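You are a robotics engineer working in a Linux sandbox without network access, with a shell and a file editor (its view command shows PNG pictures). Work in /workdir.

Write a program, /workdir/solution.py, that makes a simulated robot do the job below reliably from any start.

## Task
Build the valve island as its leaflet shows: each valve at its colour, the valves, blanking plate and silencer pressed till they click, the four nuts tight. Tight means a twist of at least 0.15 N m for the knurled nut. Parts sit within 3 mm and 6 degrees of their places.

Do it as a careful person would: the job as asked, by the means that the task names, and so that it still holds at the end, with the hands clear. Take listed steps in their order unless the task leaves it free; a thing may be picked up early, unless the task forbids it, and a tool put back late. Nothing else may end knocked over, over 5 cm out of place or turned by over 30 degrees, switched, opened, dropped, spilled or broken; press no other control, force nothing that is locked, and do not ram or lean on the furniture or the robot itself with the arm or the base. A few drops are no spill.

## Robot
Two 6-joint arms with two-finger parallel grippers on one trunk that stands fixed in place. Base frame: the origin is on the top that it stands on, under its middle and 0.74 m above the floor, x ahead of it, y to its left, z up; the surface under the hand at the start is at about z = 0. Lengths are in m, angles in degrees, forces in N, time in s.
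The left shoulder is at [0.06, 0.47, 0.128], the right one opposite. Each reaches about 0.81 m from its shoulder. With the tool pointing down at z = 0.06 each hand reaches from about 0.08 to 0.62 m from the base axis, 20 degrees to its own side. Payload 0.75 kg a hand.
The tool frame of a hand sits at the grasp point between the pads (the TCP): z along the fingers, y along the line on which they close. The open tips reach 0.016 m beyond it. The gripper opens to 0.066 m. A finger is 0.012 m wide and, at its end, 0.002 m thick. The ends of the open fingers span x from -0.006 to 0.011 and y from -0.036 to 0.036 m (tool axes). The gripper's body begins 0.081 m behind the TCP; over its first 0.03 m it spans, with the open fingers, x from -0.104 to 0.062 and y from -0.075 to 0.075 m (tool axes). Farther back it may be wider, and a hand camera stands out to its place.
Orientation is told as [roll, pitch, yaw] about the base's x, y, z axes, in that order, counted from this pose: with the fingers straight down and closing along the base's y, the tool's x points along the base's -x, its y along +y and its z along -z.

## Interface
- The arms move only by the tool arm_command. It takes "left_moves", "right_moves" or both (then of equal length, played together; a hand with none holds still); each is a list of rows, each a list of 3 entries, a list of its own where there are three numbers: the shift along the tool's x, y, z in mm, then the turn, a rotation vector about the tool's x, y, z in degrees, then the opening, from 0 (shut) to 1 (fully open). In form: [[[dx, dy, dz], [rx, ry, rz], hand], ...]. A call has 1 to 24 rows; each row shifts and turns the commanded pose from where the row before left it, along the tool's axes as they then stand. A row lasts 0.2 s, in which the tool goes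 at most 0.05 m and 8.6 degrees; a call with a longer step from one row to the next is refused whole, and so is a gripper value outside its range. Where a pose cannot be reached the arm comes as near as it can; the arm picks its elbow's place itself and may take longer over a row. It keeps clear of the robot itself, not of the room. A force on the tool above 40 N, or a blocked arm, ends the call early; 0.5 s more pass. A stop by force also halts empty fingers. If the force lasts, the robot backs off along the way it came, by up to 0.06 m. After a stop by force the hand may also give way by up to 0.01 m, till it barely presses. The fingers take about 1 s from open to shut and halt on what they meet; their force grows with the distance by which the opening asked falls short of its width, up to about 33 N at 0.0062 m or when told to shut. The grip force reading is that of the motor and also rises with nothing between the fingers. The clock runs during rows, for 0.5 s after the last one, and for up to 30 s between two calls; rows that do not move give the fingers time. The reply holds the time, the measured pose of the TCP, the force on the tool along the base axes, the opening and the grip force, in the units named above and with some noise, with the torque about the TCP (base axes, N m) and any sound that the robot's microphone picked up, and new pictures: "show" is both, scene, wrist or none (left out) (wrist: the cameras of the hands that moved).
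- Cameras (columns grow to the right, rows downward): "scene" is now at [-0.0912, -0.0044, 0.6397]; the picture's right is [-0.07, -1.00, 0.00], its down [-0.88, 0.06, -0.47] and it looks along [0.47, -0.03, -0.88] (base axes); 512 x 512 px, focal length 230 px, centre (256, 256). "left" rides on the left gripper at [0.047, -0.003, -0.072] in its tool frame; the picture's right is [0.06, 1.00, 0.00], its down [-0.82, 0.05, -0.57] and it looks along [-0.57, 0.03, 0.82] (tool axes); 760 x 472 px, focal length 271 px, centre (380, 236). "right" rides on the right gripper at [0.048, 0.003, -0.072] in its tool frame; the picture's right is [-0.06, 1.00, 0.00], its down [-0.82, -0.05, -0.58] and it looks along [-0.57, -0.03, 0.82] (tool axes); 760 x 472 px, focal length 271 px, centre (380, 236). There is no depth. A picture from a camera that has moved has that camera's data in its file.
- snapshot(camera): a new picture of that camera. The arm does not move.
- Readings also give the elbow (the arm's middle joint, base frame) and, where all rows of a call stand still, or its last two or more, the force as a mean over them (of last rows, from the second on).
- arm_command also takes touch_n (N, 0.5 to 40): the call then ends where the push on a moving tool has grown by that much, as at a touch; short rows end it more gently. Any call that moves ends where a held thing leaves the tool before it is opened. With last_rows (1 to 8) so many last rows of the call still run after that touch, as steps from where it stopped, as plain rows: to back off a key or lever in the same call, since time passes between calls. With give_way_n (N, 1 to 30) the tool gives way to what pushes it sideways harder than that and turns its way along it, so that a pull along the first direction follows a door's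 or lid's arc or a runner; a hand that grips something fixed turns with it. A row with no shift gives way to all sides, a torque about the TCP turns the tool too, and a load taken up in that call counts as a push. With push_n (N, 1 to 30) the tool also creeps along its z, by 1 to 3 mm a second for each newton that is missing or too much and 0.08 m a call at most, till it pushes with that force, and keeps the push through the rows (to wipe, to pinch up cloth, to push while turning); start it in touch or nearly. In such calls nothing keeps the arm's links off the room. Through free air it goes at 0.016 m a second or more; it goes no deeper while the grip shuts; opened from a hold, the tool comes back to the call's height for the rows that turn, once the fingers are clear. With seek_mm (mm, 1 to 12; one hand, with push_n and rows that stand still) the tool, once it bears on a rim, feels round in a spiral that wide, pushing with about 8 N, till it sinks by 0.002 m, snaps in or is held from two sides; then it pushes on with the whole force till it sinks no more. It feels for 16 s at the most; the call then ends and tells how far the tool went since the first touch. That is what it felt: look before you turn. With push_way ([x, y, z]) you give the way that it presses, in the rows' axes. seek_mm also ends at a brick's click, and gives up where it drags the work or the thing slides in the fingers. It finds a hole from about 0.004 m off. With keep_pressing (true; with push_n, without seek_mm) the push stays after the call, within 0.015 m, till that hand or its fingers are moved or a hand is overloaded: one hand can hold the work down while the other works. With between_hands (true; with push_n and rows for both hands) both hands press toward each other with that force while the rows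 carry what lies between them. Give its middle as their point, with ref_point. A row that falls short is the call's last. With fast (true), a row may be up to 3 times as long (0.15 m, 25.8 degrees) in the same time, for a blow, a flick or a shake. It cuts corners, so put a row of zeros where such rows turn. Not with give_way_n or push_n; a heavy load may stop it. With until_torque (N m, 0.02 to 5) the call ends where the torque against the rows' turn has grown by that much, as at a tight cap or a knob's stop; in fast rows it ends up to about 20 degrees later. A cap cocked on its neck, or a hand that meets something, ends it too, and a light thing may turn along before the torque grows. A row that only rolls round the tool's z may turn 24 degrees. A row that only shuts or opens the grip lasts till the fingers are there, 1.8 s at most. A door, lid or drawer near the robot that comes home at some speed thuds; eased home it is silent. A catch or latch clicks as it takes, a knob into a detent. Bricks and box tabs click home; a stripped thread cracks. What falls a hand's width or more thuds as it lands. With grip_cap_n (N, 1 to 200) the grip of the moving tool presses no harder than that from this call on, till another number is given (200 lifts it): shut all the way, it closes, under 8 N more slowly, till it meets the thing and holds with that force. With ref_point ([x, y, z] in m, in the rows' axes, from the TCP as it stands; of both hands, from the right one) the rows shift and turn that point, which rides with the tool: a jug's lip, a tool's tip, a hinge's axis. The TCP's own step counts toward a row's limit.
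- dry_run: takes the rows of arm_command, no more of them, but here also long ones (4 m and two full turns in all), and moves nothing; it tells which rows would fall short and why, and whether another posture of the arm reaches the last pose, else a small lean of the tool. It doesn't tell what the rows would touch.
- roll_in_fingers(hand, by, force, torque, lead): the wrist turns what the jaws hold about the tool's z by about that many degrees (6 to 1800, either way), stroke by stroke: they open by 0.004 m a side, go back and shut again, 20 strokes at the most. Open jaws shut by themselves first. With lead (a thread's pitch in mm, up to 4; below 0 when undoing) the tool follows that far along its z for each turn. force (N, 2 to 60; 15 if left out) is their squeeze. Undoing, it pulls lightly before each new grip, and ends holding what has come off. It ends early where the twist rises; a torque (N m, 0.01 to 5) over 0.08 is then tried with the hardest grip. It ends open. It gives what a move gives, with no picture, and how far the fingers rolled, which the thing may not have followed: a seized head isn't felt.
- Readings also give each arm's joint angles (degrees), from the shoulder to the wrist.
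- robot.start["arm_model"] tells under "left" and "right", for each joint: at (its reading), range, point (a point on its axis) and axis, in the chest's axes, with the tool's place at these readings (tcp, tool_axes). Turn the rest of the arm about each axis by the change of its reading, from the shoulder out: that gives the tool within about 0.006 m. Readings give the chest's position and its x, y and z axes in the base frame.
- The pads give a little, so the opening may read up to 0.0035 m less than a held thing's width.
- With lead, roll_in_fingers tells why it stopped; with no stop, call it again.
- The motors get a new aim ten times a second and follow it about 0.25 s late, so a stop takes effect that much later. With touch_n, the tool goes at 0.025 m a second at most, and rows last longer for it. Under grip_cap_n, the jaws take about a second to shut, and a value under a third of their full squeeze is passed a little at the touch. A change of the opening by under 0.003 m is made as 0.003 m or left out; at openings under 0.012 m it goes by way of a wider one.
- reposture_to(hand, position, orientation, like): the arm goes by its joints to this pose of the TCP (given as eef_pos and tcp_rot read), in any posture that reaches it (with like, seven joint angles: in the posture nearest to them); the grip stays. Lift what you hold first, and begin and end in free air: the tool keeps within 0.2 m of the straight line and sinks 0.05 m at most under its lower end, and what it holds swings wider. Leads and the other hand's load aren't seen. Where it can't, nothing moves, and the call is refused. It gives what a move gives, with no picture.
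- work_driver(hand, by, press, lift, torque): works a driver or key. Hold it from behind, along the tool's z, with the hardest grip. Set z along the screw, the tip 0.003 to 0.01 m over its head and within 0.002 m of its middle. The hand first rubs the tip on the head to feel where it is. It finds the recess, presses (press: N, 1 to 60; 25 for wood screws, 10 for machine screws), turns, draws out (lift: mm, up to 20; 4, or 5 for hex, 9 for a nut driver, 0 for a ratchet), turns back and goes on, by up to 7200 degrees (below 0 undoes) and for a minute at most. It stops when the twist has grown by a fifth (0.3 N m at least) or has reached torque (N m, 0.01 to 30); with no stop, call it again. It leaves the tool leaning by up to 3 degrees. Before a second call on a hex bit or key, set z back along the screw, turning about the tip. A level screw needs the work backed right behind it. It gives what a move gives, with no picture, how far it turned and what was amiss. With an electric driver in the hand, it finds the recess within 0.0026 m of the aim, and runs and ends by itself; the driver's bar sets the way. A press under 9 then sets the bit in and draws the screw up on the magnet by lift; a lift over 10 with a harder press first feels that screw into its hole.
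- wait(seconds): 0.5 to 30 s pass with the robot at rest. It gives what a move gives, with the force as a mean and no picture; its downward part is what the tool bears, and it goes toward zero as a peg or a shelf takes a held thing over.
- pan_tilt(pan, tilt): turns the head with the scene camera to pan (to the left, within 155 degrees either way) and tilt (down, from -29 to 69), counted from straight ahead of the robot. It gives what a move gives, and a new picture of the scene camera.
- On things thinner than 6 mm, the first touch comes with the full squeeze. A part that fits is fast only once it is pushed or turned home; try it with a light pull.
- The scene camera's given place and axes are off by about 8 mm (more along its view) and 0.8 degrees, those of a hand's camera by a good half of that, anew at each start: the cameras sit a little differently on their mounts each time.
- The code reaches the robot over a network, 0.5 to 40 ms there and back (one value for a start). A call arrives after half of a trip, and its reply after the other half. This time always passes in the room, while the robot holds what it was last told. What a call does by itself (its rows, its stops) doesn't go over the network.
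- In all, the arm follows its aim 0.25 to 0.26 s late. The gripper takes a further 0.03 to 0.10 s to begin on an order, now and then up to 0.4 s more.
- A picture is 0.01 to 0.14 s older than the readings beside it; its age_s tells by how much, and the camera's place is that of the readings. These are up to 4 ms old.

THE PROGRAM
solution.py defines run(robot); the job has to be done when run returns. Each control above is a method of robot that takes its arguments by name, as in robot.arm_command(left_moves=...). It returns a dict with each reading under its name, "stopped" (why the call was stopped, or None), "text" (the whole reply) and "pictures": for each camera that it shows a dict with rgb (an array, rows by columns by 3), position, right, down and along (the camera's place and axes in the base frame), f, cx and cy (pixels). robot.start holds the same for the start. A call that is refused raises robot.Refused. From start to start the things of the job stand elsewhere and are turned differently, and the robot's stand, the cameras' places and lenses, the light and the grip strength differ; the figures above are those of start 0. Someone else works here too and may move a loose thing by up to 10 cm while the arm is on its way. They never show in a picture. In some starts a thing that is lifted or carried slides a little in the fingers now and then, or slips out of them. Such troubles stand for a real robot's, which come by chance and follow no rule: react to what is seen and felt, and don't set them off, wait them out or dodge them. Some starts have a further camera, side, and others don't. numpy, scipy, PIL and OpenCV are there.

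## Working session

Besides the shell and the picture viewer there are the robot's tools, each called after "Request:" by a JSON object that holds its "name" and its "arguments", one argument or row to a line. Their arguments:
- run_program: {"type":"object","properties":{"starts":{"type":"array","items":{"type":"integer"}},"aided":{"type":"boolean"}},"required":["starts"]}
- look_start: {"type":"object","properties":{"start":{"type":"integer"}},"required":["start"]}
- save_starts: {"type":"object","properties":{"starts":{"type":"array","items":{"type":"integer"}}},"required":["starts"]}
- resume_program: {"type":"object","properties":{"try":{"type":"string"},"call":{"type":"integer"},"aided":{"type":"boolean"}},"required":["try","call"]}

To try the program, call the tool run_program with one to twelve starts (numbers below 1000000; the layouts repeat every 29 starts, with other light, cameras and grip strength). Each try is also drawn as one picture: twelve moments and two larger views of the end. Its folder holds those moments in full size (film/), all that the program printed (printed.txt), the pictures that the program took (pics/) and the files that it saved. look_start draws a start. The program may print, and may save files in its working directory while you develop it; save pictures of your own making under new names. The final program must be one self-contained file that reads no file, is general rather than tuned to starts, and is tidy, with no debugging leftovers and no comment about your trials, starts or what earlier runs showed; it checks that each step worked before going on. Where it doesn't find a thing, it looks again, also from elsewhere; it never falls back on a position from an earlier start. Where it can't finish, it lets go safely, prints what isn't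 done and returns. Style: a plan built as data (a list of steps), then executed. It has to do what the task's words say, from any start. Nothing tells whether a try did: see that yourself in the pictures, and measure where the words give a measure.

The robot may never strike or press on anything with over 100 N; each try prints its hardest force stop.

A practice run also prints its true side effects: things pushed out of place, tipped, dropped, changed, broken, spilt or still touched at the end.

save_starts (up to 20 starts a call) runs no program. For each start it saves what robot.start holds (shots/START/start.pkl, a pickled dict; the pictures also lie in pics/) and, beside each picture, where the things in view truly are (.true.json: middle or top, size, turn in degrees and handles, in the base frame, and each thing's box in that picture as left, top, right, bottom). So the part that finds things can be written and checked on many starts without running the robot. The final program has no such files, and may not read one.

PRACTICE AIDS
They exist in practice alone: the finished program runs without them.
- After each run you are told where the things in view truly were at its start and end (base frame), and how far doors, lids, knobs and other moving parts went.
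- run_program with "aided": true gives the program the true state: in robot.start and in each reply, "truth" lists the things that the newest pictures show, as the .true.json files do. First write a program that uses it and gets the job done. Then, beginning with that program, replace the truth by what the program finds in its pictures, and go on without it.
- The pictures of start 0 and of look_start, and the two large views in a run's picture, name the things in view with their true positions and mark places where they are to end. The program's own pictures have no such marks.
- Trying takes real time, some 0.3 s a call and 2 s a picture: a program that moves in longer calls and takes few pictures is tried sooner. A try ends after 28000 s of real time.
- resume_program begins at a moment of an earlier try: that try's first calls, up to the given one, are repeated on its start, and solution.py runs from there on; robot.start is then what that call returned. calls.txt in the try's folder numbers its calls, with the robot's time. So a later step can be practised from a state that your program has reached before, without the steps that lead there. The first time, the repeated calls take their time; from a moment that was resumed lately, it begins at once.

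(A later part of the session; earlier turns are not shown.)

```bash
cd /workdir && ls && wc -l src/*.py && cat src/a_geometry.py src/d_arm.py
```

```text
__pycache__
base.py
build.sh
cands0.pkl
cands1.pkl
closeviews.pkl
dev.py
feat.pkl
from.sh
full.sh
good.pkl
isl.py
island.py
kin.py
last.py
metro.pkl
mkset.py
mont.py
o1.txt
o2.txt
pics
plan.py
plot.py
refine.py
runs
set.pkl
shots
show.sh
sight.pkl
solution.py
src
start0
sub.py
t1.py
t10.py
t11.py
t12.py
t13.py
t14.py
t15.py
t16.py
t17.py
t18.py
t19.py
t2.py
t20.py
t21.py
t22.py
t23.py
t24.py
t25.py
t26.py
t27.py
t28.py
t29.py
t3.py
t30.py
t31.py
t32.py
t33.py
t34.py
t35.py
t36.py
t37.py
t38.py
t4.py
t40.py
t41.py
t42.py
t43.py
t44.py
t45.py
t46.py
t47.py
t48.py
t49.py
t5.py
t50.py
t51.py
t52.py
t53.py
t54.py
t6.py
t7.py
t8.py
t9.py
v
wide.pkl
wide0.pkl
  137 src/a_geometry.py
  212 src/b_shapes.py
  315 src/c_vision.py
  203 src/d_arm.py
   86 src/e_room.py
  251 src/f_cell.py
  139 src/g_grips.py
  236 src/h_work.py
  161 src/i_mount.py
   55 src/j_run.py
   25 src/z_log.py
 1820 total
"""Builds the valve island.

Lengths are in mm, forces in N, and poses are 4 x 4 matrices in the base frame. The parts are found by
drawing their shapes and comparing the drawings with the pictures. The manifold doubles as the gauge on
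which each arm's joint offsets and camera mount are measured before the work begins.
"""
import functools
import itertools
import math
from collections import namedtuple

import cv2
import numpy as np
from scipy.optimize import least_squares
from scipy.spatial.transform import Rotation

cv2.setNumThreads(1)


# ---------------------------------------------------------------- poses

X, Y, Z = np.eye(3)


def rotation(vector):
    """The matrix of a rotation vector in radians."""
    return cv2.Rodrigues(np.array(vector, float))[0]


def turn(axis, degrees):
    """The pose that turns about an axis through the origin."""
    return pose(axes=rotation(np.asarray(axis) * math.radians(degrees)))


def pose(place=(0, 0, 0), axes=np.eye(3)):
    matrix = np.eye(4)
    matrix[:3, :3], matrix[:3, 3] = axes, place
    return matrix


def inverse(matrix):
    return pose(-matrix[:3, :3].T @ matrix[:3, 3], matrix[:3, :3].T)


def apply(matrix, points):
    return np.asarray(points) @ matrix[:3, :3].T + matrix[:3, 3]


def as_pose(six):
    """The pose of a shift and a rotation vector."""
    return pose(six[:3], rotation(six[3:]))


def as_six(matrix):
    return np.r_[matrix[:3, 3], Rotation.from_matrix(matrix[:3, :3]).as_rotvec()]


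def norm(vectors):
    return np.linalg.norm(vectors, axis=-1)


def unit(vectors):
    return vectors / (norm(vectors)[..., None] + 1e-12)


def angle(a, b):
    """The angle between two directions, in degrees."""
    return math.degrees(math.acos(np.clip(unit(a) @ unit(b), -1, 1)))


def lattice(radius, spacing, u, v):
    """Shifts along two directions that fill a square."""
    ticks = np.arange(-(radius // spacing), radius // spacing + 1) * spacing
    return np.array([a * u + b * v for a in ticks for b in ticks])


def apart(a, b, points):
    """How far the points of a thing lie apart at most between two of its poses."""
    return norm(apply(a, points) - apply(b, points)).max()


def heading(direction):
    return math.degrees(math.atan2(direction[1], direction[0]))


# ---------------------------------------------------------------- the arms' kinematics

SHOULDER = {"left": pose([60, 470, 128]), "right": pose([60, -470, 128])}
JOINT_SIGNS = {"left": np.array([-1, 1, 1, -1, 1, -1]), "right": np.ones(6)}
UPPER_ARM, FOREARM, HAND = np.array([59.55, 0, 300]), 300.0, 200.0
TOOL_ON_FLANGE = np.array([[0, 0, 1.0], [0, 1, 0], [-1, 0, 0]])
FINGERS_DOWN = np.diag([-1.0, 1, -1])
JOINT_LIMITS = np.radians([[-165, -95, 22, -150, 12, -170], [165, 67, 170, 150, 123, 170]])


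def chain(shoulder, joints):
    """The tool's pose, and the places of the elbow and the wrist."""
    waist = rotation(Z * joints[0])
    upper = waist @ rotation(Y * joints[1])
    fore = upper @ rotation(Y * (joints[2] - math.pi / 2))
    rolled = fore @ rotation(X * joints[3])
    hand = rolled @ rotation(Y * joints[4])
    elbow = upper @ UPPER_ARM
    wrist = elbow + fore[:, 0] * FOREARM
    tool = pose(wrist + hand[:, 0] * HAND, hand @ rotation(X * joints[5]) @ TOOL_ON_FLANGE)
    return shoulder @ tool, apply(shoulder, elbow), apply(shoulder, wrist)


def forward(shoulder, joints):
    return chain(shoulder, joints)[0]


def backward(shoulder, tools):
    """The joint angles, elbow up, for one pose of the tool or an array of them; nan beyond the reach."""
    tools = inverse(shoulder) @ tools
    wrist = tools[..., :3, 3] - HAND * tools[..., :3, 2]
    upper, span = norm(UPPER_ARM), norm(wrist)
    span = np.where((span > 20) & (span < upper + FOREARM), span, np.nan)
    crook = math.atan2(UPPER_ARM[0], UPPER_ARM[2])
    waist = np.arctan2(wrist[..., 1], wrist[..., 0])
    lift = (np.arctan2(norm(wrist[..., :2]), wrist[..., 2]) - crook
            - np.arccos((upper ** 2 + span ** 2 - FOREARM ** 2) / (2 * upper * span)))
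    elbow = math.pi + crook - np.arccos((upper ** 2 + FOREARM ** 2 - span ** 2) / (2 * upper * FOREARM))
    pitch = lift + elbow - math.pi / 2
    ahead = np.stack([np.cos(waist) * np.cos(pitch), np.sin(waist) * np.cos(pitch), -np.sin(pitch)], -1)
    left = np.stack([-np.sin(waist), np.cos(waist), 0 * waist], -1)
    m = np.stack([ahead, left, np.cross(ahead, left)], -2) @ tools[..., :3, :3] @ TOOL_ON_FLANGE.T
    return np.stack([waist, lift, elbow, np.arctan2(m[..., 1, 0], -m[..., 2, 0]),
                     np.arccos(np.clip(m[..., 0, 0], -1, 1)), np.arctan2(m[..., 0, 1], m[..., 0, 2])], -1)


def slack(joints):
    """How far the joint that is nearest to its limit is from it, in degrees; below zero where it can't be."""
    room = np.minimum(joints - JOINT_LIMITS[0], JOINT_LIMITS[1] - joints).min(-1)
    return np.degrees(np.nan_to_num(room, nan=-1))


# ---------------------------------------------------------------- one arm

FULL_GAP = 66.0
NEAR_ENOUGH = np.radians([0.03, 0.1, 0.07, 0.1, 0.1, 0.15])


class Trouble(Exception):
    """A step went otherwise than meant; it is looked at again and repeated."""


def lag(joints, way):
    """How far weight and friction keep each joint from its aim after a move that way (1, -1, or 0 for midway)."""
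    out = norm(chain(pose(), joints)[2][:2]) / 100 - 4
    middle, play = np.array([[0, -0.87 - 0.29 * out, -0.43, 0, 0, 0], [0.09, 0.64 + 0.15 * out, 0.36, 0.15, 0.14, 0.1]])
    return np.radians(middle + way * play)


class Arm:
    """Speaks in true poses: the readings are corrected by the joints' offsets and the camera's true mount."""

    def __init__(self, robot, side):
        self.robot, self.side = robot, side
        self.shoulder, self.offsets, self.opening = SHOULDER[side], np.zeros(6), FULL_GAP
        self.clicks, self.failures = 0, []
        self.note(robot.start)
        self.told_mount = inverse(self.tool) @ told_camera(robot.start["pictures"][side])
        self.mount = self.told_mount
        self.relax()

    def note(self, reply):
        def reading(name):
            return np.array(reply[f"{self.side}_{name}"], float)

        axes = Rotation.from_euler("xyz", reading("tcp_rot"), degrees=True).as_matrix() @ FINGERS_DOWN
        coarse = np.radians(np.delete(reading("joint angles"), 2)) * JOINT_SIGNS[self.side]
        fine = backward(SHOULDER[self.side], pose(reading("eef_pos") * 1000, axes))
        self.read = fine if np.abs(fine - coarse).max() < 0.1 else coarse
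        self.gap, self.twist = float(reading("finger_gap")) * 1000, -reading("moment") @ axes[:, 2]
        self.clicks += "snap" in reply["text"]
        hear(reply, self)
        return reply

    @property
    def joints(self):
        return self.read + self.offsets

    @property
    def tool(self):
        return forward(self.shoulder, self.joints)

    def reach(self, tool):
        """The true joint angles for a pose of the tool, or None if the arm can't take it."""
        joints = backward(self.shoulder, tool)
        return joints if slack(joints) > 0 else None

    def raised(self, joints, height):
        """These joint angles with the tool higher: straight up if it can be, else by the shoulder alone."""
        tool = forward(self.shoulder, joints)
        lifted = self.reach(pose(Z * height) @ tool)
        tipped = joints - np.eye(6)[1] * height / max(norm((tool - self.shoulder)[:3, 3]), 250)
        return tipped if lifted is None or np.abs(lifted - joints).max() > 1 else lifted

    def command(self, aim):
        """Aims the motors at these readings, which lie close to the present ones."""
        tool = forward(SHOULDER[self.side], aim)
        turns = Rotation.from_matrix(tool[:3, :3] @ FINGERS_DOWN).as_euler("xyz", degrees=True)
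        like = np.insert(np.degrees(aim) * JOINT_SIGNS[self.side], 2, 0)
        try:
            reply = self.robot.reposture_to(hand=self.side, position=(tool[:3, 3] / 1000).tolist(),
                                            orientation=turns.tolist(), like=like.tolist())
        except self.robot.Refused as refusal:
            log("refused", refusal)
            reply = self.send([self.row(aim)] * 1)
        self.aim = aim
        return self.note(reply)

    def relax(self):
        """Stays where it is and stops pressing."""
        self.way = np.zeros(6)
        return self.command(self.read + lag(self.read, 0))

    def send(self, rows, **options):
        return self.note(self.robot.arm_command(**{f"{self.side}_moves": rows}, **options))

    def row(self, aim):
        """The row that takes the commanded pose on to these joint readings."""
        step = as_six(inverse(forward(self.shoulder, self.aim)) @ forward(self.shoulder, aim))
        self.aim = aim
        return [step[:3].tolist(), np.degrees(step[3:]).tolist(), self.opening / FULL_GAP]

    def aim_for(self, joints, last):
        """The aim that takes the joints from the last true angles to these."""
        moves = np.abs(joints - last) > NEAR_ENOUGH
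        self.way = np.where(moves, np.sign(joints - last), self.way)
        return np.where(moves, joints, last) - self.offsets + lag(joints, self.way)

    def follow(self, path, stride=30.0, **options):
        """Goes through true joint angles; gives the last reply."""
        rows = []
        for last, joints in zip([self.joints, *path], path):
            rows += [self.row(aim) for aim in steps(self.aim, self.aim_for(joints, last), stride)]
        rows.append(self.row(self.aim))
        for first in range(0, len(rows), 24):
            reply = self.send(rows[first:first + 24], **options)
            if reply["stopped"]:
                self.relax()
                break
        return reply

    def line(self, goal, spacing=15.0):
        """Joint angles along the straight way to a pose of the tool, as far as the arm can take them."""
        start = self.tool
        six = as_six(inverse(start) @ goal)
        count = max(1, math.ceil(norm(six[:3]) / spacing))
        path = [self.reach(start @ as_pose(six * (index + 1) / count)) for index in range(count)]
        return [joints for joints in path if joints is not None]

    def nudge(self, goal):
        """A short move to a pose of the tool."""
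        joints = backward(self.shoulder, goal)
        if slack(joints) < -3:
            raise Trouble(f"the {self.side} arm is at the end of its reach")
        return self.command(self.aim_for(joints, self.joints))

    def settle(self, goal, within, run_up=0.0, tries=6):
        """Corrects the tool's place till it is that near the goal; with a run-up it comes from above each time."""
        trim = np.zeros(3)
        for attempt in range(tries):
            if run_up and attempt:
                self.nudge(pose(trim + Z * run_up) @ goal)
            self.nudge(pose(trim) @ goal)
            miss = (self.tool - goal)[:3, 3]
            log("      miss", miss)
            if norm(miss * [1, 1, 0.5]) < within:
                return True
            trim = np.clip(trim - 0.5 * miss, -4, 4)
        return False

    def grip(self, opening, **options):
        self.opening = min(opening, FULL_GAP)
        return self.send([self.row(self.aim)] * 3, **options)

    def push(self, force, seconds, **options):
        """Presses straight down with that force, then stops pressing."""
        way = (-Z @ self.tool[:3, :3]).tolist()
        reply = self.send([self.row(self.aim)] * round(5 * seconds), push_n=force, push_way=way, **options)
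        say("   push", reply, self)
        self.relax()

    def roll(self, degrees, pause=0, **options):
        """Turns the last joint alone, then stands still for some rows."""
        count = max(1, math.ceil(abs(degrees) / 23))
        self.aim = self.aim + np.eye(6)[5] * math.radians(degrees)
        turning = [[0, 0, 0], [0, 0, degrees / count], self.opening / FULL_GAP]
        return self.send([turning] * count + [self.row(self.aim)] * pause, **options)

    def photograph(self):
        return self.robot.snapshot(camera=self.side)["pictures"][self.side]

    def view(self):
        return View(self.photograph(), self.tool @ self.mount, Body(fingers_shape(self.gap), self.tool))


def steps(start, end, stride):
    """Joint angles from after the start to the end, at most a stride and 6 degrees of the tool apart."""
    tools = [forward(pose(), start + (end - start) * share) for share in np.linspace(0, 1, 9)]
    moves = np.array([as_six(inverse(a) @ b) for a, b in zip(tools, tools[1:])])
    count = max(1, math.ceil(8 * max(norm(moves[:, :3]).max() / stride, norm(moves[:, 3:]).max() / math.radians(6))))
    return [start + (end - start) * (index + 1) / count for index in range(count)]


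Sighting = namedtuple("Sighting", "arm read seen sharpness")


def calibrate(arms, sightings, manifold):
    """Sets the arms' offsets, mounts and shoulders so that all sightings of the manifold agree on where it stands.

    Gives that pose, and how badly each sighting misses it, in units of its own uncertainty.
    """
    top = pose(Z * TOP)
    carry = np.eye(6)
    carry[:3, 3:] = TOP * np.cross(Z, np.eye(3))
    floor = np.diag(np.r_[0.2, 0.2, 0.3, np.radians([1.0, 0.25, 0.1])] ** 2)
    scatters = [carry @ np.linalg.inv(s.sharpness + 1e-4 * np.eye(6)) @ carry.T + floor for s in sightings]
    weights = [np.linalg.cholesky(np.linalg.inv(scatter)).T for scatter in scatters]
    spread = np.r_[np.radians([1.5, 0.12, 0.4, 4, 1.5, 2.5]), 3, 3, 4, np.radians([0.5] * 3), 1.5, 3, 0.3, 0.007, 0.007]

    def adopt(values):
        for arm, own in zip(arms, values[3:].reshape(-1, len(spread)) * spread):
            arm.offsets, arm.mount = own[:6], arm.told_mount @ as_pose(own[6:12])
            arm.shoulder = SHOULDER[arm.side] @ as_pose(np.r_[own[12:], 0])
        return manifold @ as_pose([values[0], values[1], 0, 0, 0, values[2] / 100])

    def misses(values):
        where = adopt(values) @ top
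        cameras = [forward(s.arm.shoulder, s.read + s.arm.offsets) @ s.arm.mount for s in sightings]
        return np.concatenate([w @ as_six(inverse(camera @ s.seen @ top) @ where)
                               for w, camera, s in zip(weights, cameras, sightings)] + [values[3:], values[:3] / 50])

    result = least_squares(misses, np.zeros(3 + len(spread) * len(arms)), loss="soft_l1", f_scale=2, max_nfev=30)
    return adopt(result.x), norm(result.fun[:6 * len(sightings)].reshape(-1, 6))
```

```bash
cd /workdir && cat src/h_work.py
```

```text
# ---------------------------------------------------------------- the work

class Fitter(Cell):
    """Fetches the parts and puts them on the manifold."""

    def seats(self, step):
        return equivalents(step.kind, self.manifold @ pose(step.seat))

    def next_move(self, step):
        """The part to take for a step, and the way to move it: to its seat, or else to a better place for that."""
        kind, moves = step.kind, []
        ends = ways_to_hold(self.arms, kind, self.seats(step), self.bodies(), step.depth + 12, step.lean)
        ends = {key: way for key, way in ends.items() if grips(kind)[key[1]].steady}
        if not ends:
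            raise Trouble("no hand can reach the seat")
        starts = {thing: ways_to_hold(self.arms, kind, equivalents(kind, thing.pose), self.bodies(but=thing))
                  for thing in self.loose if thing.kind == kind}
        starts = {thing: ways for thing, ways in starts.items() if ways}
        for thing, ways in starts.items():
            moves += [(thing, Way(cost + ends[key][0], key[0], grips(kind)[key[1]], where, None))
                      for key, (cost, where) in ways.items() if key in ends]
        toward, (usual, odd) = apply(self.manifold, step.seat), UPS[kind]
        upright = [pose([250, 0, 0]) @ turn(Z, yaw) @ resting(kind, usual[0]) for yaw in range(0, 360, 20)]
        turners = {} if moves else ways_to_hold(self.arms, kind, upright, [], lean=PUTTING_LEAN)
        for ups, takers in ((usual[:1], ends), (usual, turners), (usual + odd, turners), (usual + odd, {})):
            for thing, ways in starts.items() if not moves else ():
                way = stopover(kind, ways, takers, ups, toward, self.bodies(but=thing))
                moves += [(thing, way)] if way else []
        if not moves:
            raise Trouble(f"no {kind} is in sight and in reach")
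        return min(moves, key=lambda move: move[1].cost)

    def fetch(self, step):
        """Gets a part into a hand that can put it on its seat; gives that arm."""
        for _ in range(16):
            if all(thing.kind != step.kind for thing in self.loose):
                self.look_for(step.kind)
            thing, way = self.next_move(step)
            if not thing.quality:
                self.inspect(thing.middle, [way.arm])
                continue
            self.last_place = thing.middle
            log("move", thing.kind, thing.middle.round(), way.arm.side, round(way.cost, 1), way.grip.width,
                "lean", round(angle(-(way.start @ way.grip.pose)[:3, 2], Z)), None if way.stop is None else way.stop[:3, 3].round())
            thing = self.approach(thing, way)
            if thing:
                self.take(thing, way)
                if way.stop is None:
                    return way.arm
                self.put_down(way.arm, way.stop)
        raise Trouble("the part doesn't get any nearer")

    def look_for(self, kind):
        """Seeks a missing part with the head's camera, then with the hands' cameras all over the mat."""
        self.survey(self.overview())
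        places = [np.array([x, y, 0.0]) for x in range(80, 560, 150) for y in range(-525, 526, 150)]
        places = [p for p in places if clearance(np.array([[*p[:2], 10, 0]]), self.surroundings()) > 0]
        for place in sorted(places, key=lambda place: norm(place - self.last_place)):
            if any(thing.kind == kind for thing in self.loose):
                return
            self.inspect(place, [min(self.arms, key=lambda arm: norm(place - arm.shoulder[:3, 3]))])

    def hover(self, arm, tool, backs):
        """Goes to a pose behind this one of the tool, as far back as the arm can."""
        for back, rise in backs:
            joints = arm.reach(pose(Z * rise) @ tool @ pose(-Z * back))
            if joints is not None and clearance(arm_balls(arm, joints, arm.opening), self.bodies()) > 4:
                return self.go(arm, joints)
        raise Trouble("there is no room to come near")

    def approach(self, thing, way):
        """Looks at the part from close by; gives it as now seen, or None if the way no longer suits it."""
        way.arm.opening = FULL_GAP
        self.hover(way.arm, way.start @ way.grip.pose, [(65, 0), (45, 25), (45, 0), (20, 25), (0, 25)])
        self.notice(way.arm.view(), thing.middle)
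        for seen in self.loose:
            if seen.kind == thing.kind and seen.quality and norm(seen.middle - thing.middle) < 20:
                seen.pose = nearest_equivalent(seen.kind, seen.pose, way.start)
                tool = seen.pose @ way.grip.pose
                if norm(as_six(inverse(way.start) @ seen.pose)[3:]) < 0.4 and np.isfinite(strain(way.arm, tool, 20, TAKING_LEAN + 5)) \
                        and best_opening(way.arm, tool, way.grip.width, self.bodies(but=seen)):
                    return seen
        return None

    def take(self, thing, way):
        arm, grip = way.arm, way.grip
        arm.opening = best_opening(arm, thing.pose @ grip.pose, grip.width, self.bodies(but=thing))
        self.glide(arm, thing.pose @ grip.pose @ pose(-Z * 22))
        before = thing.pose
        self.sharpen(arm.view(), thing, 4)
        log("   near", round(thing.quality, 2), six(before, thing.pose))
        if thing.quality < 0.4:
            thing.quality = 0
            raise Trouble(f"the {thing.kind} is no longer where it was")
        thing.pose = nearest_equivalent(thing.kind, thing.pose, before)
        tool = thing.pose @ grip.pose
        self.glide(arm, tool @ pose(-Z * 4))
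        arm.settle(tool, 1.2, tries=4)
        arm.grip(0)
        self.loose.remove(thing)
        self.holder, self.held = arm, Thing(thing.kind, inverse(arm.tool) @ thing.pose)
        self.grip, self.width = grip, grip.width
        self.check_grip()
        self.learn_held(arm.view())
        self.glide(arm, pose(Z * 25) @ arm.tool)
        self.check_grip()

    def glide(self, arm, tool):
        path = arm.line(tool)
        stopped = arm.follow(path, stride=12)["stopped"] if path else "out of reach"
        if stopped:
            raise Trouble(f"the {arm.side} arm was stopped: {stopped}")

    def check_grip(self):
        if not -4 < self.holder.gap - self.width < 3:
            raise Trouble(f"the fingers don't hold the {self.held.kind} as they should")

    def learn_held(self, view):
        """Measures how the part lies in the fingers while it still rests on the table."""
        tool, held = self.holder.tool, self.held
        shape, where = held.body.shape, tool @ held.pose
        edges, shifts = visible_edges(view, Body(shape, where), []), lattice(5, 0.7, X, Y)
        where = sweep(view, where, edges, pose(apply(tool, PAD)), shifts, Z, [0] if held.kind == "nut" else range(-8, 9, 2))
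        seen = fit(view, Body(shape, where), [1.5, 1.5, 0.7, 0.7, 0.7, 2], (5, 3, 2), self.bodies())
        log("   gripped", round(seen.quality, 2), seen.count, six(tool @ held.pose, seen.pose))
        if seen.quality < 0.35:
            raise Trouble(f"the {held.kind} can't be made out in the fingers")
        held.pose, self.traced = inverse(tool) @ seen.pose, trace(view, Body(shape, seen.pose))

    def look_at_held(self, view):
        """Follows the part if it has slid in the fingers."""
        tool, held = self.holder.tool, self.held
        shape, where = held.body.shape, tool @ held.pose
        seen = fit(view, Body(shape, where), [1, 0.3, 1, 0.5, 1.5, 0.5], (3, 2), axes=tool[:3, :3], traced=self.traced)
        if seen.quality < 0.8:
            where = sweep(view, where, self.traced, tool @ pose(PAD), lattice(10, 1, X, Z), Y, range(-24, 25, 3))
            slid = fit(view, Body(shape, where), [1.5, 0.5, 1.5, 0.7, 3, 0.7], (4, 3, 2), axes=tool[:3, :3], traced=self.traced)
            log("   slid?", round(seen.quality, 2), round(slid.quality, 2), six(tool @ held.pose, slid.pose))
            if slid.quality > seen.quality + 0.1:
                seen = slid
        log("   held", round(seen.quality, 2), seen.count, six(tool @ held.pose, seen.pose))
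        if seen.quality < 0.45:
            raise Trouble(f"the {held.kind} can't be made out in the fingers")
        held.pose = inverse(tool) @ seen.pose

    def carry(self, where):
        """Takes the held part through free air to a pose."""
        joints = self.holder.reach(where @ inverse(self.held.pose))
        if joints is None:
            raise Trouble("the part can't be taken there as it lies in the fingers")
        self.go(self.holder, joints, 15)
        self.check_grip()

    def put_down(self, arm, where):
        self.carry(pose(Z * 20) @ where)
        self.look_at_held(arm.view())
        tool = where @ inverse(self.held.pose)
        self.glide(arm, pose(Z * 5) @ tool)
        arm.push(3, 1)
        thing = Thing(self.held.kind, pose((arm.tool - tool)[:3, 3] * [1, 1, 0]) @ where, 0.5)
        self.let_go()
        self.loose.append(thing)

    def set_aside(self):
        """Stands the held part on a free place on the table, by feel."""
        arm, held, bodies = self.holder, self.held, self.bodies()
        lowest = apply(arm.tool @ held.pose, held.body.shape.corners)[:, 2].min()
        if lowest > 8:
            self.rise(arm, 45 if clearance(arm_balls(arm, arm.joints, arm.gap, held.body), bodies) < 8 else 0)
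            starts = {(arm, self.grip.number): (0, arm.tool @ held.pose)}
            way = (stopover(held.kind, starts, {}, UPS[held.kind][0], arm.tool[:3, 3], bodies)
                   or stopover(held.kind, starts, {}, UPS[held.kind][1], arm.tool[:3, 3], bodies))
            if way is None:
                raise Trouble(f"there is no place to put the {held.kind} down")
            self.go(arm, arm.reach(pose(Z * 20) @ way.stop @ self.grip.pose), 15)
        arm.push(3, 2)
        self.let_go()

    def rise(self, arm, height):
        if height:
            arm.follow([arm.raised(arm.joints, height * share) for share in (0.25, 0.5, 0.75, 1)], stride=12)

    def free_hands(self):
        """Puts down what is held, and lifts the hands away from things."""
        for arm in self.arms:
            arm.relax()
        if self.held and self.holder.grip(0) and self.holder.gap > 3:
            self.set_aside()
        self.held = None
        for arm in self.arms:
            self.rise(arm, 50 * (clearance(arm_balls(arm, arm.joints, arm.gap), self.bodies()) < 20))
            arm.grip(FULL_GAP)

    def let_go(self):
        """Opens the fingers as far as there is room, and draws them back."""
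        arm = self.holder
        arm.grip(best_opening(arm, arm.tool, self.width, self.bodies()) or self.width + 6)
        self.held = None
        for back, rise in ((60, 0), (45, 15), (25, 25), (0, 25)):
            tool = pose(Z * rise) @ arm.tool @ pose(-Z * back)
            if arm.reach(tool) is not None:
                return self.glide(arm, tool)

    def look_at_island(self, view):
        """The island's pose as a hand's picture shows it."""
        carried = [Body(self.held.body.shape, self.holder.tool @ self.held.pose)] if self.held else []
        edges = visible_edges(view, self.island, carried)
        where = sweep(view, self.manifold, edges, pose(self.manifold[:3, 3]), lattice(7, 0.7, X, Y), Z, (-1, -0.5, 0, 0.5, 1))
        seen = fit(view, Body(self.island.shape, where), [1, 1, 0.5, 0.1, 0.1, 0.5], (3, 2, 2), carried)
        log("   island", round(seen.quality, 2), seen.count, six(self.manifold, seen.pose))
        if seen.quality < 0.4:
            raise Trouble("the manifold is no longer where it was")
        if apart(seen.pose, self.manifold, [(-150, 0, TOP), (150, 0, TOP)]) > 2.2:
            self.manifold = level(seen.pose)
        return seen.pose

    def line_up(self, step, seat):
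        """Brings the held part just over its seat, by the hand's pictures; gives the seat's pose."""
        arm = self.holder
        for attempt in range(4):
            view = arm.view()
            self.look_at_held(view)
            seat = nearest_equivalent(step.kind, self.look_at_island(view) @ pose(step.seat), seat)
            entry = seat @ pose(Z * (step.depth + 4))
            miss = as_six(inverse(entry) @ arm.tool @ self.held.pose)
            log("   rel", six(entry, arm.tool @ self.held.pose))
            if norm(miss[:2]) < 0.8 and abs(miss[2]) < 4 and norm(miss[3:]) < 0.03:
                break
            tool = entry @ inverse(self.held.pose)
            if miss[2] > 10:
                self.glide(arm, pose(Z * 6) @ tool)
            else:
                arm.nudge(pose(Z * 6) @ tool)
            arm.settle(tool, 0.6, run_up=6)
            self.check_grip()
        return seat
```

```bash
cd /workdir && cat src/i_mount.py src/j_run.py src/z_log.py
```

```text
# ---------------------------------------------------------------- mounting

# Where the fingertips press on a part that has not clicked yet, and how far apart they are for that.
PRESS_POINTS = {**{kind: ((0, 8, 31.5), 16) for kind in VALVES},
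                "blanking plate": ((0, 0, 19.5), 14), "silencer": ((0, 0, 53.5), 0)}
PITCH = 1.25  # of the stems' thread
TIGHT, SNUG = 0.35, 0.22  # the twist in N m to which a nut is done up, and the one that will do if the fingers slip


class Builder(Fitter):
    """Puts the parts on the manifold and makes them fast."""

    def mount(self, step):
        arm = self.fetch(step)
        seats = self.seats(step)
        tools = np.array(seats) @ inverse(self.held.pose)
        cramped = [room_for(arm, tool, self.width + 8, self.bodies()) < 1.5 for tool in tools]
        seat = seats[np.argmin(strain(arm, tools, step.depth + 12) + 50 * np.array(cramped))]
        self.carry(pose(Z * (step.depth + 22)) @ seat)
        arm.clicks = 0
        for attempt in range(4):
            seat = self.line_up(step, seat)
            if self.lower(step, seat, feel=attempt > 0):
                return step.finish(self, step, seat)
            self.glide(arm, pose(Z * 12) @ arm.tool)
        raise Trouble("the part doesn't go onto its seat")

    def height(self, seat):
        return (inverse(seat) @ self.holder.tool @ self.held.pose)[2, 3]

    def lower(self, step, seat, feel):
        """Lets the part down gently till it bears; tells whether it has gone as deep as it goes without force."""
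        for _ in range(4):
            before = self.height(seat)
            self.holder.push(5, 1.2 + (before - step.rest) / 15)
            log("   lowered", six(seat, self.holder.tool @ self.held.pose))
            if self.height(seat) < step.rest + 2 or self.height(seat) > before - 1.5:
                break
        if feel and self.height(seat) > step.rest + 2:
            self.holder.push(10, 1, seek_mm=4)
            log("   felt", six(seat, self.holder.tool @ self.held.pose))
        self.check_grip()
        return self.height(seat) < step.rest + 2

    def leave(self, step, seat):
        """Lets go of the part and makes sure by a picture that it sits in its place."""
        self.let_go()
        if not self.sits(self.holder.view(), step):
            raise Trouble("the part doesn't sit in its place")
        self.mounted.append(step)

    def sits(self, view, step):
        seat = self.look_at_island(view) @ pose(step.seat)
        seen = fit(view, Body(SHAPES[step.kind], seat), [1, 1, 1, 1, 1, 3], (6, 4, 3, 2), [self.island])
        miss = as_six(inverse(seat) @ seen.pose)
        log("   sits", round(seen.quality, 2), seen.count, six(seat, seen.pose))
        return seen.quality > 0.35 and norm(miss[:2]) < 2.5 and norm(miss[3:]) < 0.09

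    def click_home(self, step, seat):
        arm = self.holder
        if not arm.clicks:
            arm.push(30, 2)
        log("   pressed", six(seat, arm.tool @ self.held.pose))
        self.leave(step, seat)
        for _ in range(3):
            if not arm.clicks:
                arm = self.press_on(step)
        if not arm.clicks:
            self.faults.append(f"{step.name}: no click was heard")

    def press_on(self, step):
        """Presses on a mounted part with the fingertips; gives the arm that did."""
        point, opening = PRESS_POINTS[step.kind]
        tips, bodies, ways = apply(self.manifold, np.add(step.seat, point)), self.bodies(), []
        for yaw, lean, arm in itertools.product((0, 180), (0, 10, 20, 30), self.arms):
            axes = tool_axes(heading(self.manifold[:3, 1]) + yaw, lean, heading(tips - arm.shoulder[:3, 3]))
            tool = pose(tips + 6 * Z - axes @ TIPS, axes)
            if np.isfinite(strain(arm, tool)) and room_for(arm, tool, opening, bodies) > 1:
                ways.append((float(strain(arm, tool)), arm, tool))
        if not ways:
            raise Trouble("no hand can press on the part")
        _, arm, tool = min(ways, key=lambda way: way[0])
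        arm.grip(opening)
        self.hover(arm, tool, [(0, 45), (0, 25)])
        tool = self.look_at_island(arm.view()) @ inverse(self.manifold) @ tool
        self.glide(arm, pose(Z * 6) @ tool)
        arm.settle(tool, 1.0, run_up=6)
        arm.clicks = 0
        arm.push(5, 1.2)
        arm.push(30, 3)
        self.glide(arm, pose(Z * 25) @ arm.tool)
        return arm

    def wrist_room(self, arm):
        """The least and the greatest angle of the last joint, in degrees, between which the hand can turn here."""
        bodies, here = self.surroundings(), math.degrees(arm.joints[5])
        ends = []
        for way in (-5, 5):
            end = here
            while abs(end + way) < 158 and clearance(arm_balls(arm, np.r_[arm.joints[:5], math.radians(end + way)], 32), bodies) > 15:
                end += way
            ends.append(end)
        return ends

    def screw_tight(self, step, seat):
        """Runs the nut down in long strokes, and does it up in small steps, feeling the twist after each."""
        arm, turns, twists = self.holder, 0.0, [0.0]
        start, (least, most) = arm.tool, self.wrist_room(self.holder)
        free_turns = step.rest / PITCH - 0.9
        if most - least < 70:
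            raise Trouble("the hand has no room to turn the nut")
        while twists[-1] < TIGHT and sum(twist > SNUG for twist in twists) < 4:
            if turns > free_turns + 4:
                raise Trouble("the nut turns without getting tight")
            if most - math.degrees(arm.joints[5]) < 15:
                self.regrip(least)
                twists = [0.0]
            before = math.degrees(arm.joints[5])
            stroke = min(most - before, 360 * (free_turns - turns))
            if stroke > 15:
                lagging = arm.tool[2, 3] > start[2, 3] - PITCH * turns - 0.5
                if arm.roll(stroke, until_torque=0.12, **({"push_n": 3} if lagging else {}))["stopped"]:
                    free_turns = turns
                arm.relax()
            else:
                arm.roll(14 if twists[-1] < 0.13 else 6, pause=3)
                twists.append(arm.twist)
            turns += (math.degrees(arm.joints[5]) - before) / 360
            log("   stroke", round(turns, 2), round(arm.twist, 2), (arm.tool[:3, 3] - seat[:3, 3]).round(1), round(arm.gap, 1))
            self.check_grip()
        self.leave(step, seat)

    def regrip(self, degrees):
        arm = self.holder
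        arm.grip(self.width + 8)
        arm.roll(degrees - math.degrees(arm.joints[5]))
        arm.grip(0)
        self.check_grip()

    def prepare(self):
        """Finds the manifold, measures the arms on it and takes stock of the table."""
        view = self.overview()
        self.find_manifold(view)
        self.find_leaflet(view)
        self.measure_arms()
        view = self.overview()
        self.correct_head(view)
        self.find_leaflet(view)
        self.survey(view)

    def recover(self):
        """Frees the hands after a trouble and takes stock of the table anew."""
        self.free_hands()
        view = self.overview()
        before = self.manifold
        self.find_manifold(view)
        if apart(before, self.manifold, self.island.shape.corners) < 7:
            self.manifold = before
        self.survey(view)


# ---------------------------------------------------------------- the plan

# seat: the part's place on the manifold; depth: how far above it the part begins to engage; rest: how far above it
# the part stops without force; lean: how far the hand may lean there; after: the step that it stands on.
Step = namedtuple("Step", "name kind seat depth rest lean finish after")
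COLOURS = ("red", "green", "yellow", "blue")
PLAN = [
    *(Step(f"{c} valve", f"{c} valve", (STATIONS[c], 0, TOP), PIN_HEIGHT, 2, 31, Builder.click_home, None)
      for c in COLOURS),
    Step("silencer", "silencer", (*PORT[:2], PORT[2] - 14.5), 14, 4, 61, Builder.click_home, None),
    Step("blanking plate", "blanking plate", (STATIONS["black"], 0, TOP), PIN_HEIGHT, 2, 31, Builder.click_home, None),
    *(Step(f"{c} coil", "coil", (STATIONS[c], STEM_Y, TOP + BODY_TOP), STEM_TOP - BODY_TOP, 0, 31, Builder.leave,
           f"{c} valve") for c in COLOURS),
    *(Step(f"{c} nut", "nut", (STATIONS[c], STEM_Y, TOP + BODY_TOP + COIL_HEIGHT), 12, 8, 1, Builder.screw_tight,
           f"{c} coil") for c in COLOURS),
]

TRIES = 6


def attempt(builder, name, action, restore):
    """Repeats the action, restoring order before each new try, till it works; tells whether it did."""
    for count in range(TRIES):
        try:
            if count:
                restore()
            action()
            return True
        except (Trouble, builder.robot.Refused) as trouble:
            builder.mishaps += 1
            print(f"{name}: {trouble}")
            log("TROUBLE", name, trouble)
    return False


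def run(robot):
    builder = Builder(robot)
    hook(builder, "begin")
    if attempt(builder, "getting ready", builder.prepare, builder.free_hands):
        hook(builder, "ready")
        work(builder)


def work(builder):
    for step in PLAN:
        if step.name not in [done.name for done in builder.mounted] and step.after in [None, *(done.name for done in builder.mounted)]:
            log("STEP", step.name)
            if not attempt(builder, step.name, lambda: builder.mount(step), builder.recover):
                attempt(builder, "clearing the hands", builder.recover, builder.free_hands)
            hook(builder, step.name)
    attempt(builder, "clearing the hands", builder.overview, builder.free_hands)
    for line in builder.faults + [f"{step.name}: not mounted" for step in PLAN if step not in builder.mounted]:
        print("Not done:", line)


def log(*values):
    with open("out.txt", "a") as file:
        print(*values, file=file)


def six(a, b):
    s = as_six(inverse(a) @ b)
    return np.r_[s[:3], np.degrees(s[3:])].round(2)


def say(tag, r, arm=None):
    skip = ('left_', 'right_', 'chest', 'head', 'truth', 'pictures', 'left joints allow', 'right joints allow', 'stops so far')
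    keep = [l for l in r['text'].split('\n') if l.strip() and not l.startswith(skip)]
    log(tag, ' | '.join(keep)[:600], '' if arm is None else (arm.tool[:3, 3].round(1).tolist(), r[arm.side + '_ft_force'], round(arm.gap, 1)))


def hear(r, arm):
    if 'heard' in r['text'] or r.get('stopped'):
        say('   !', r, arm)


def hook(builder, name):
    pass
```

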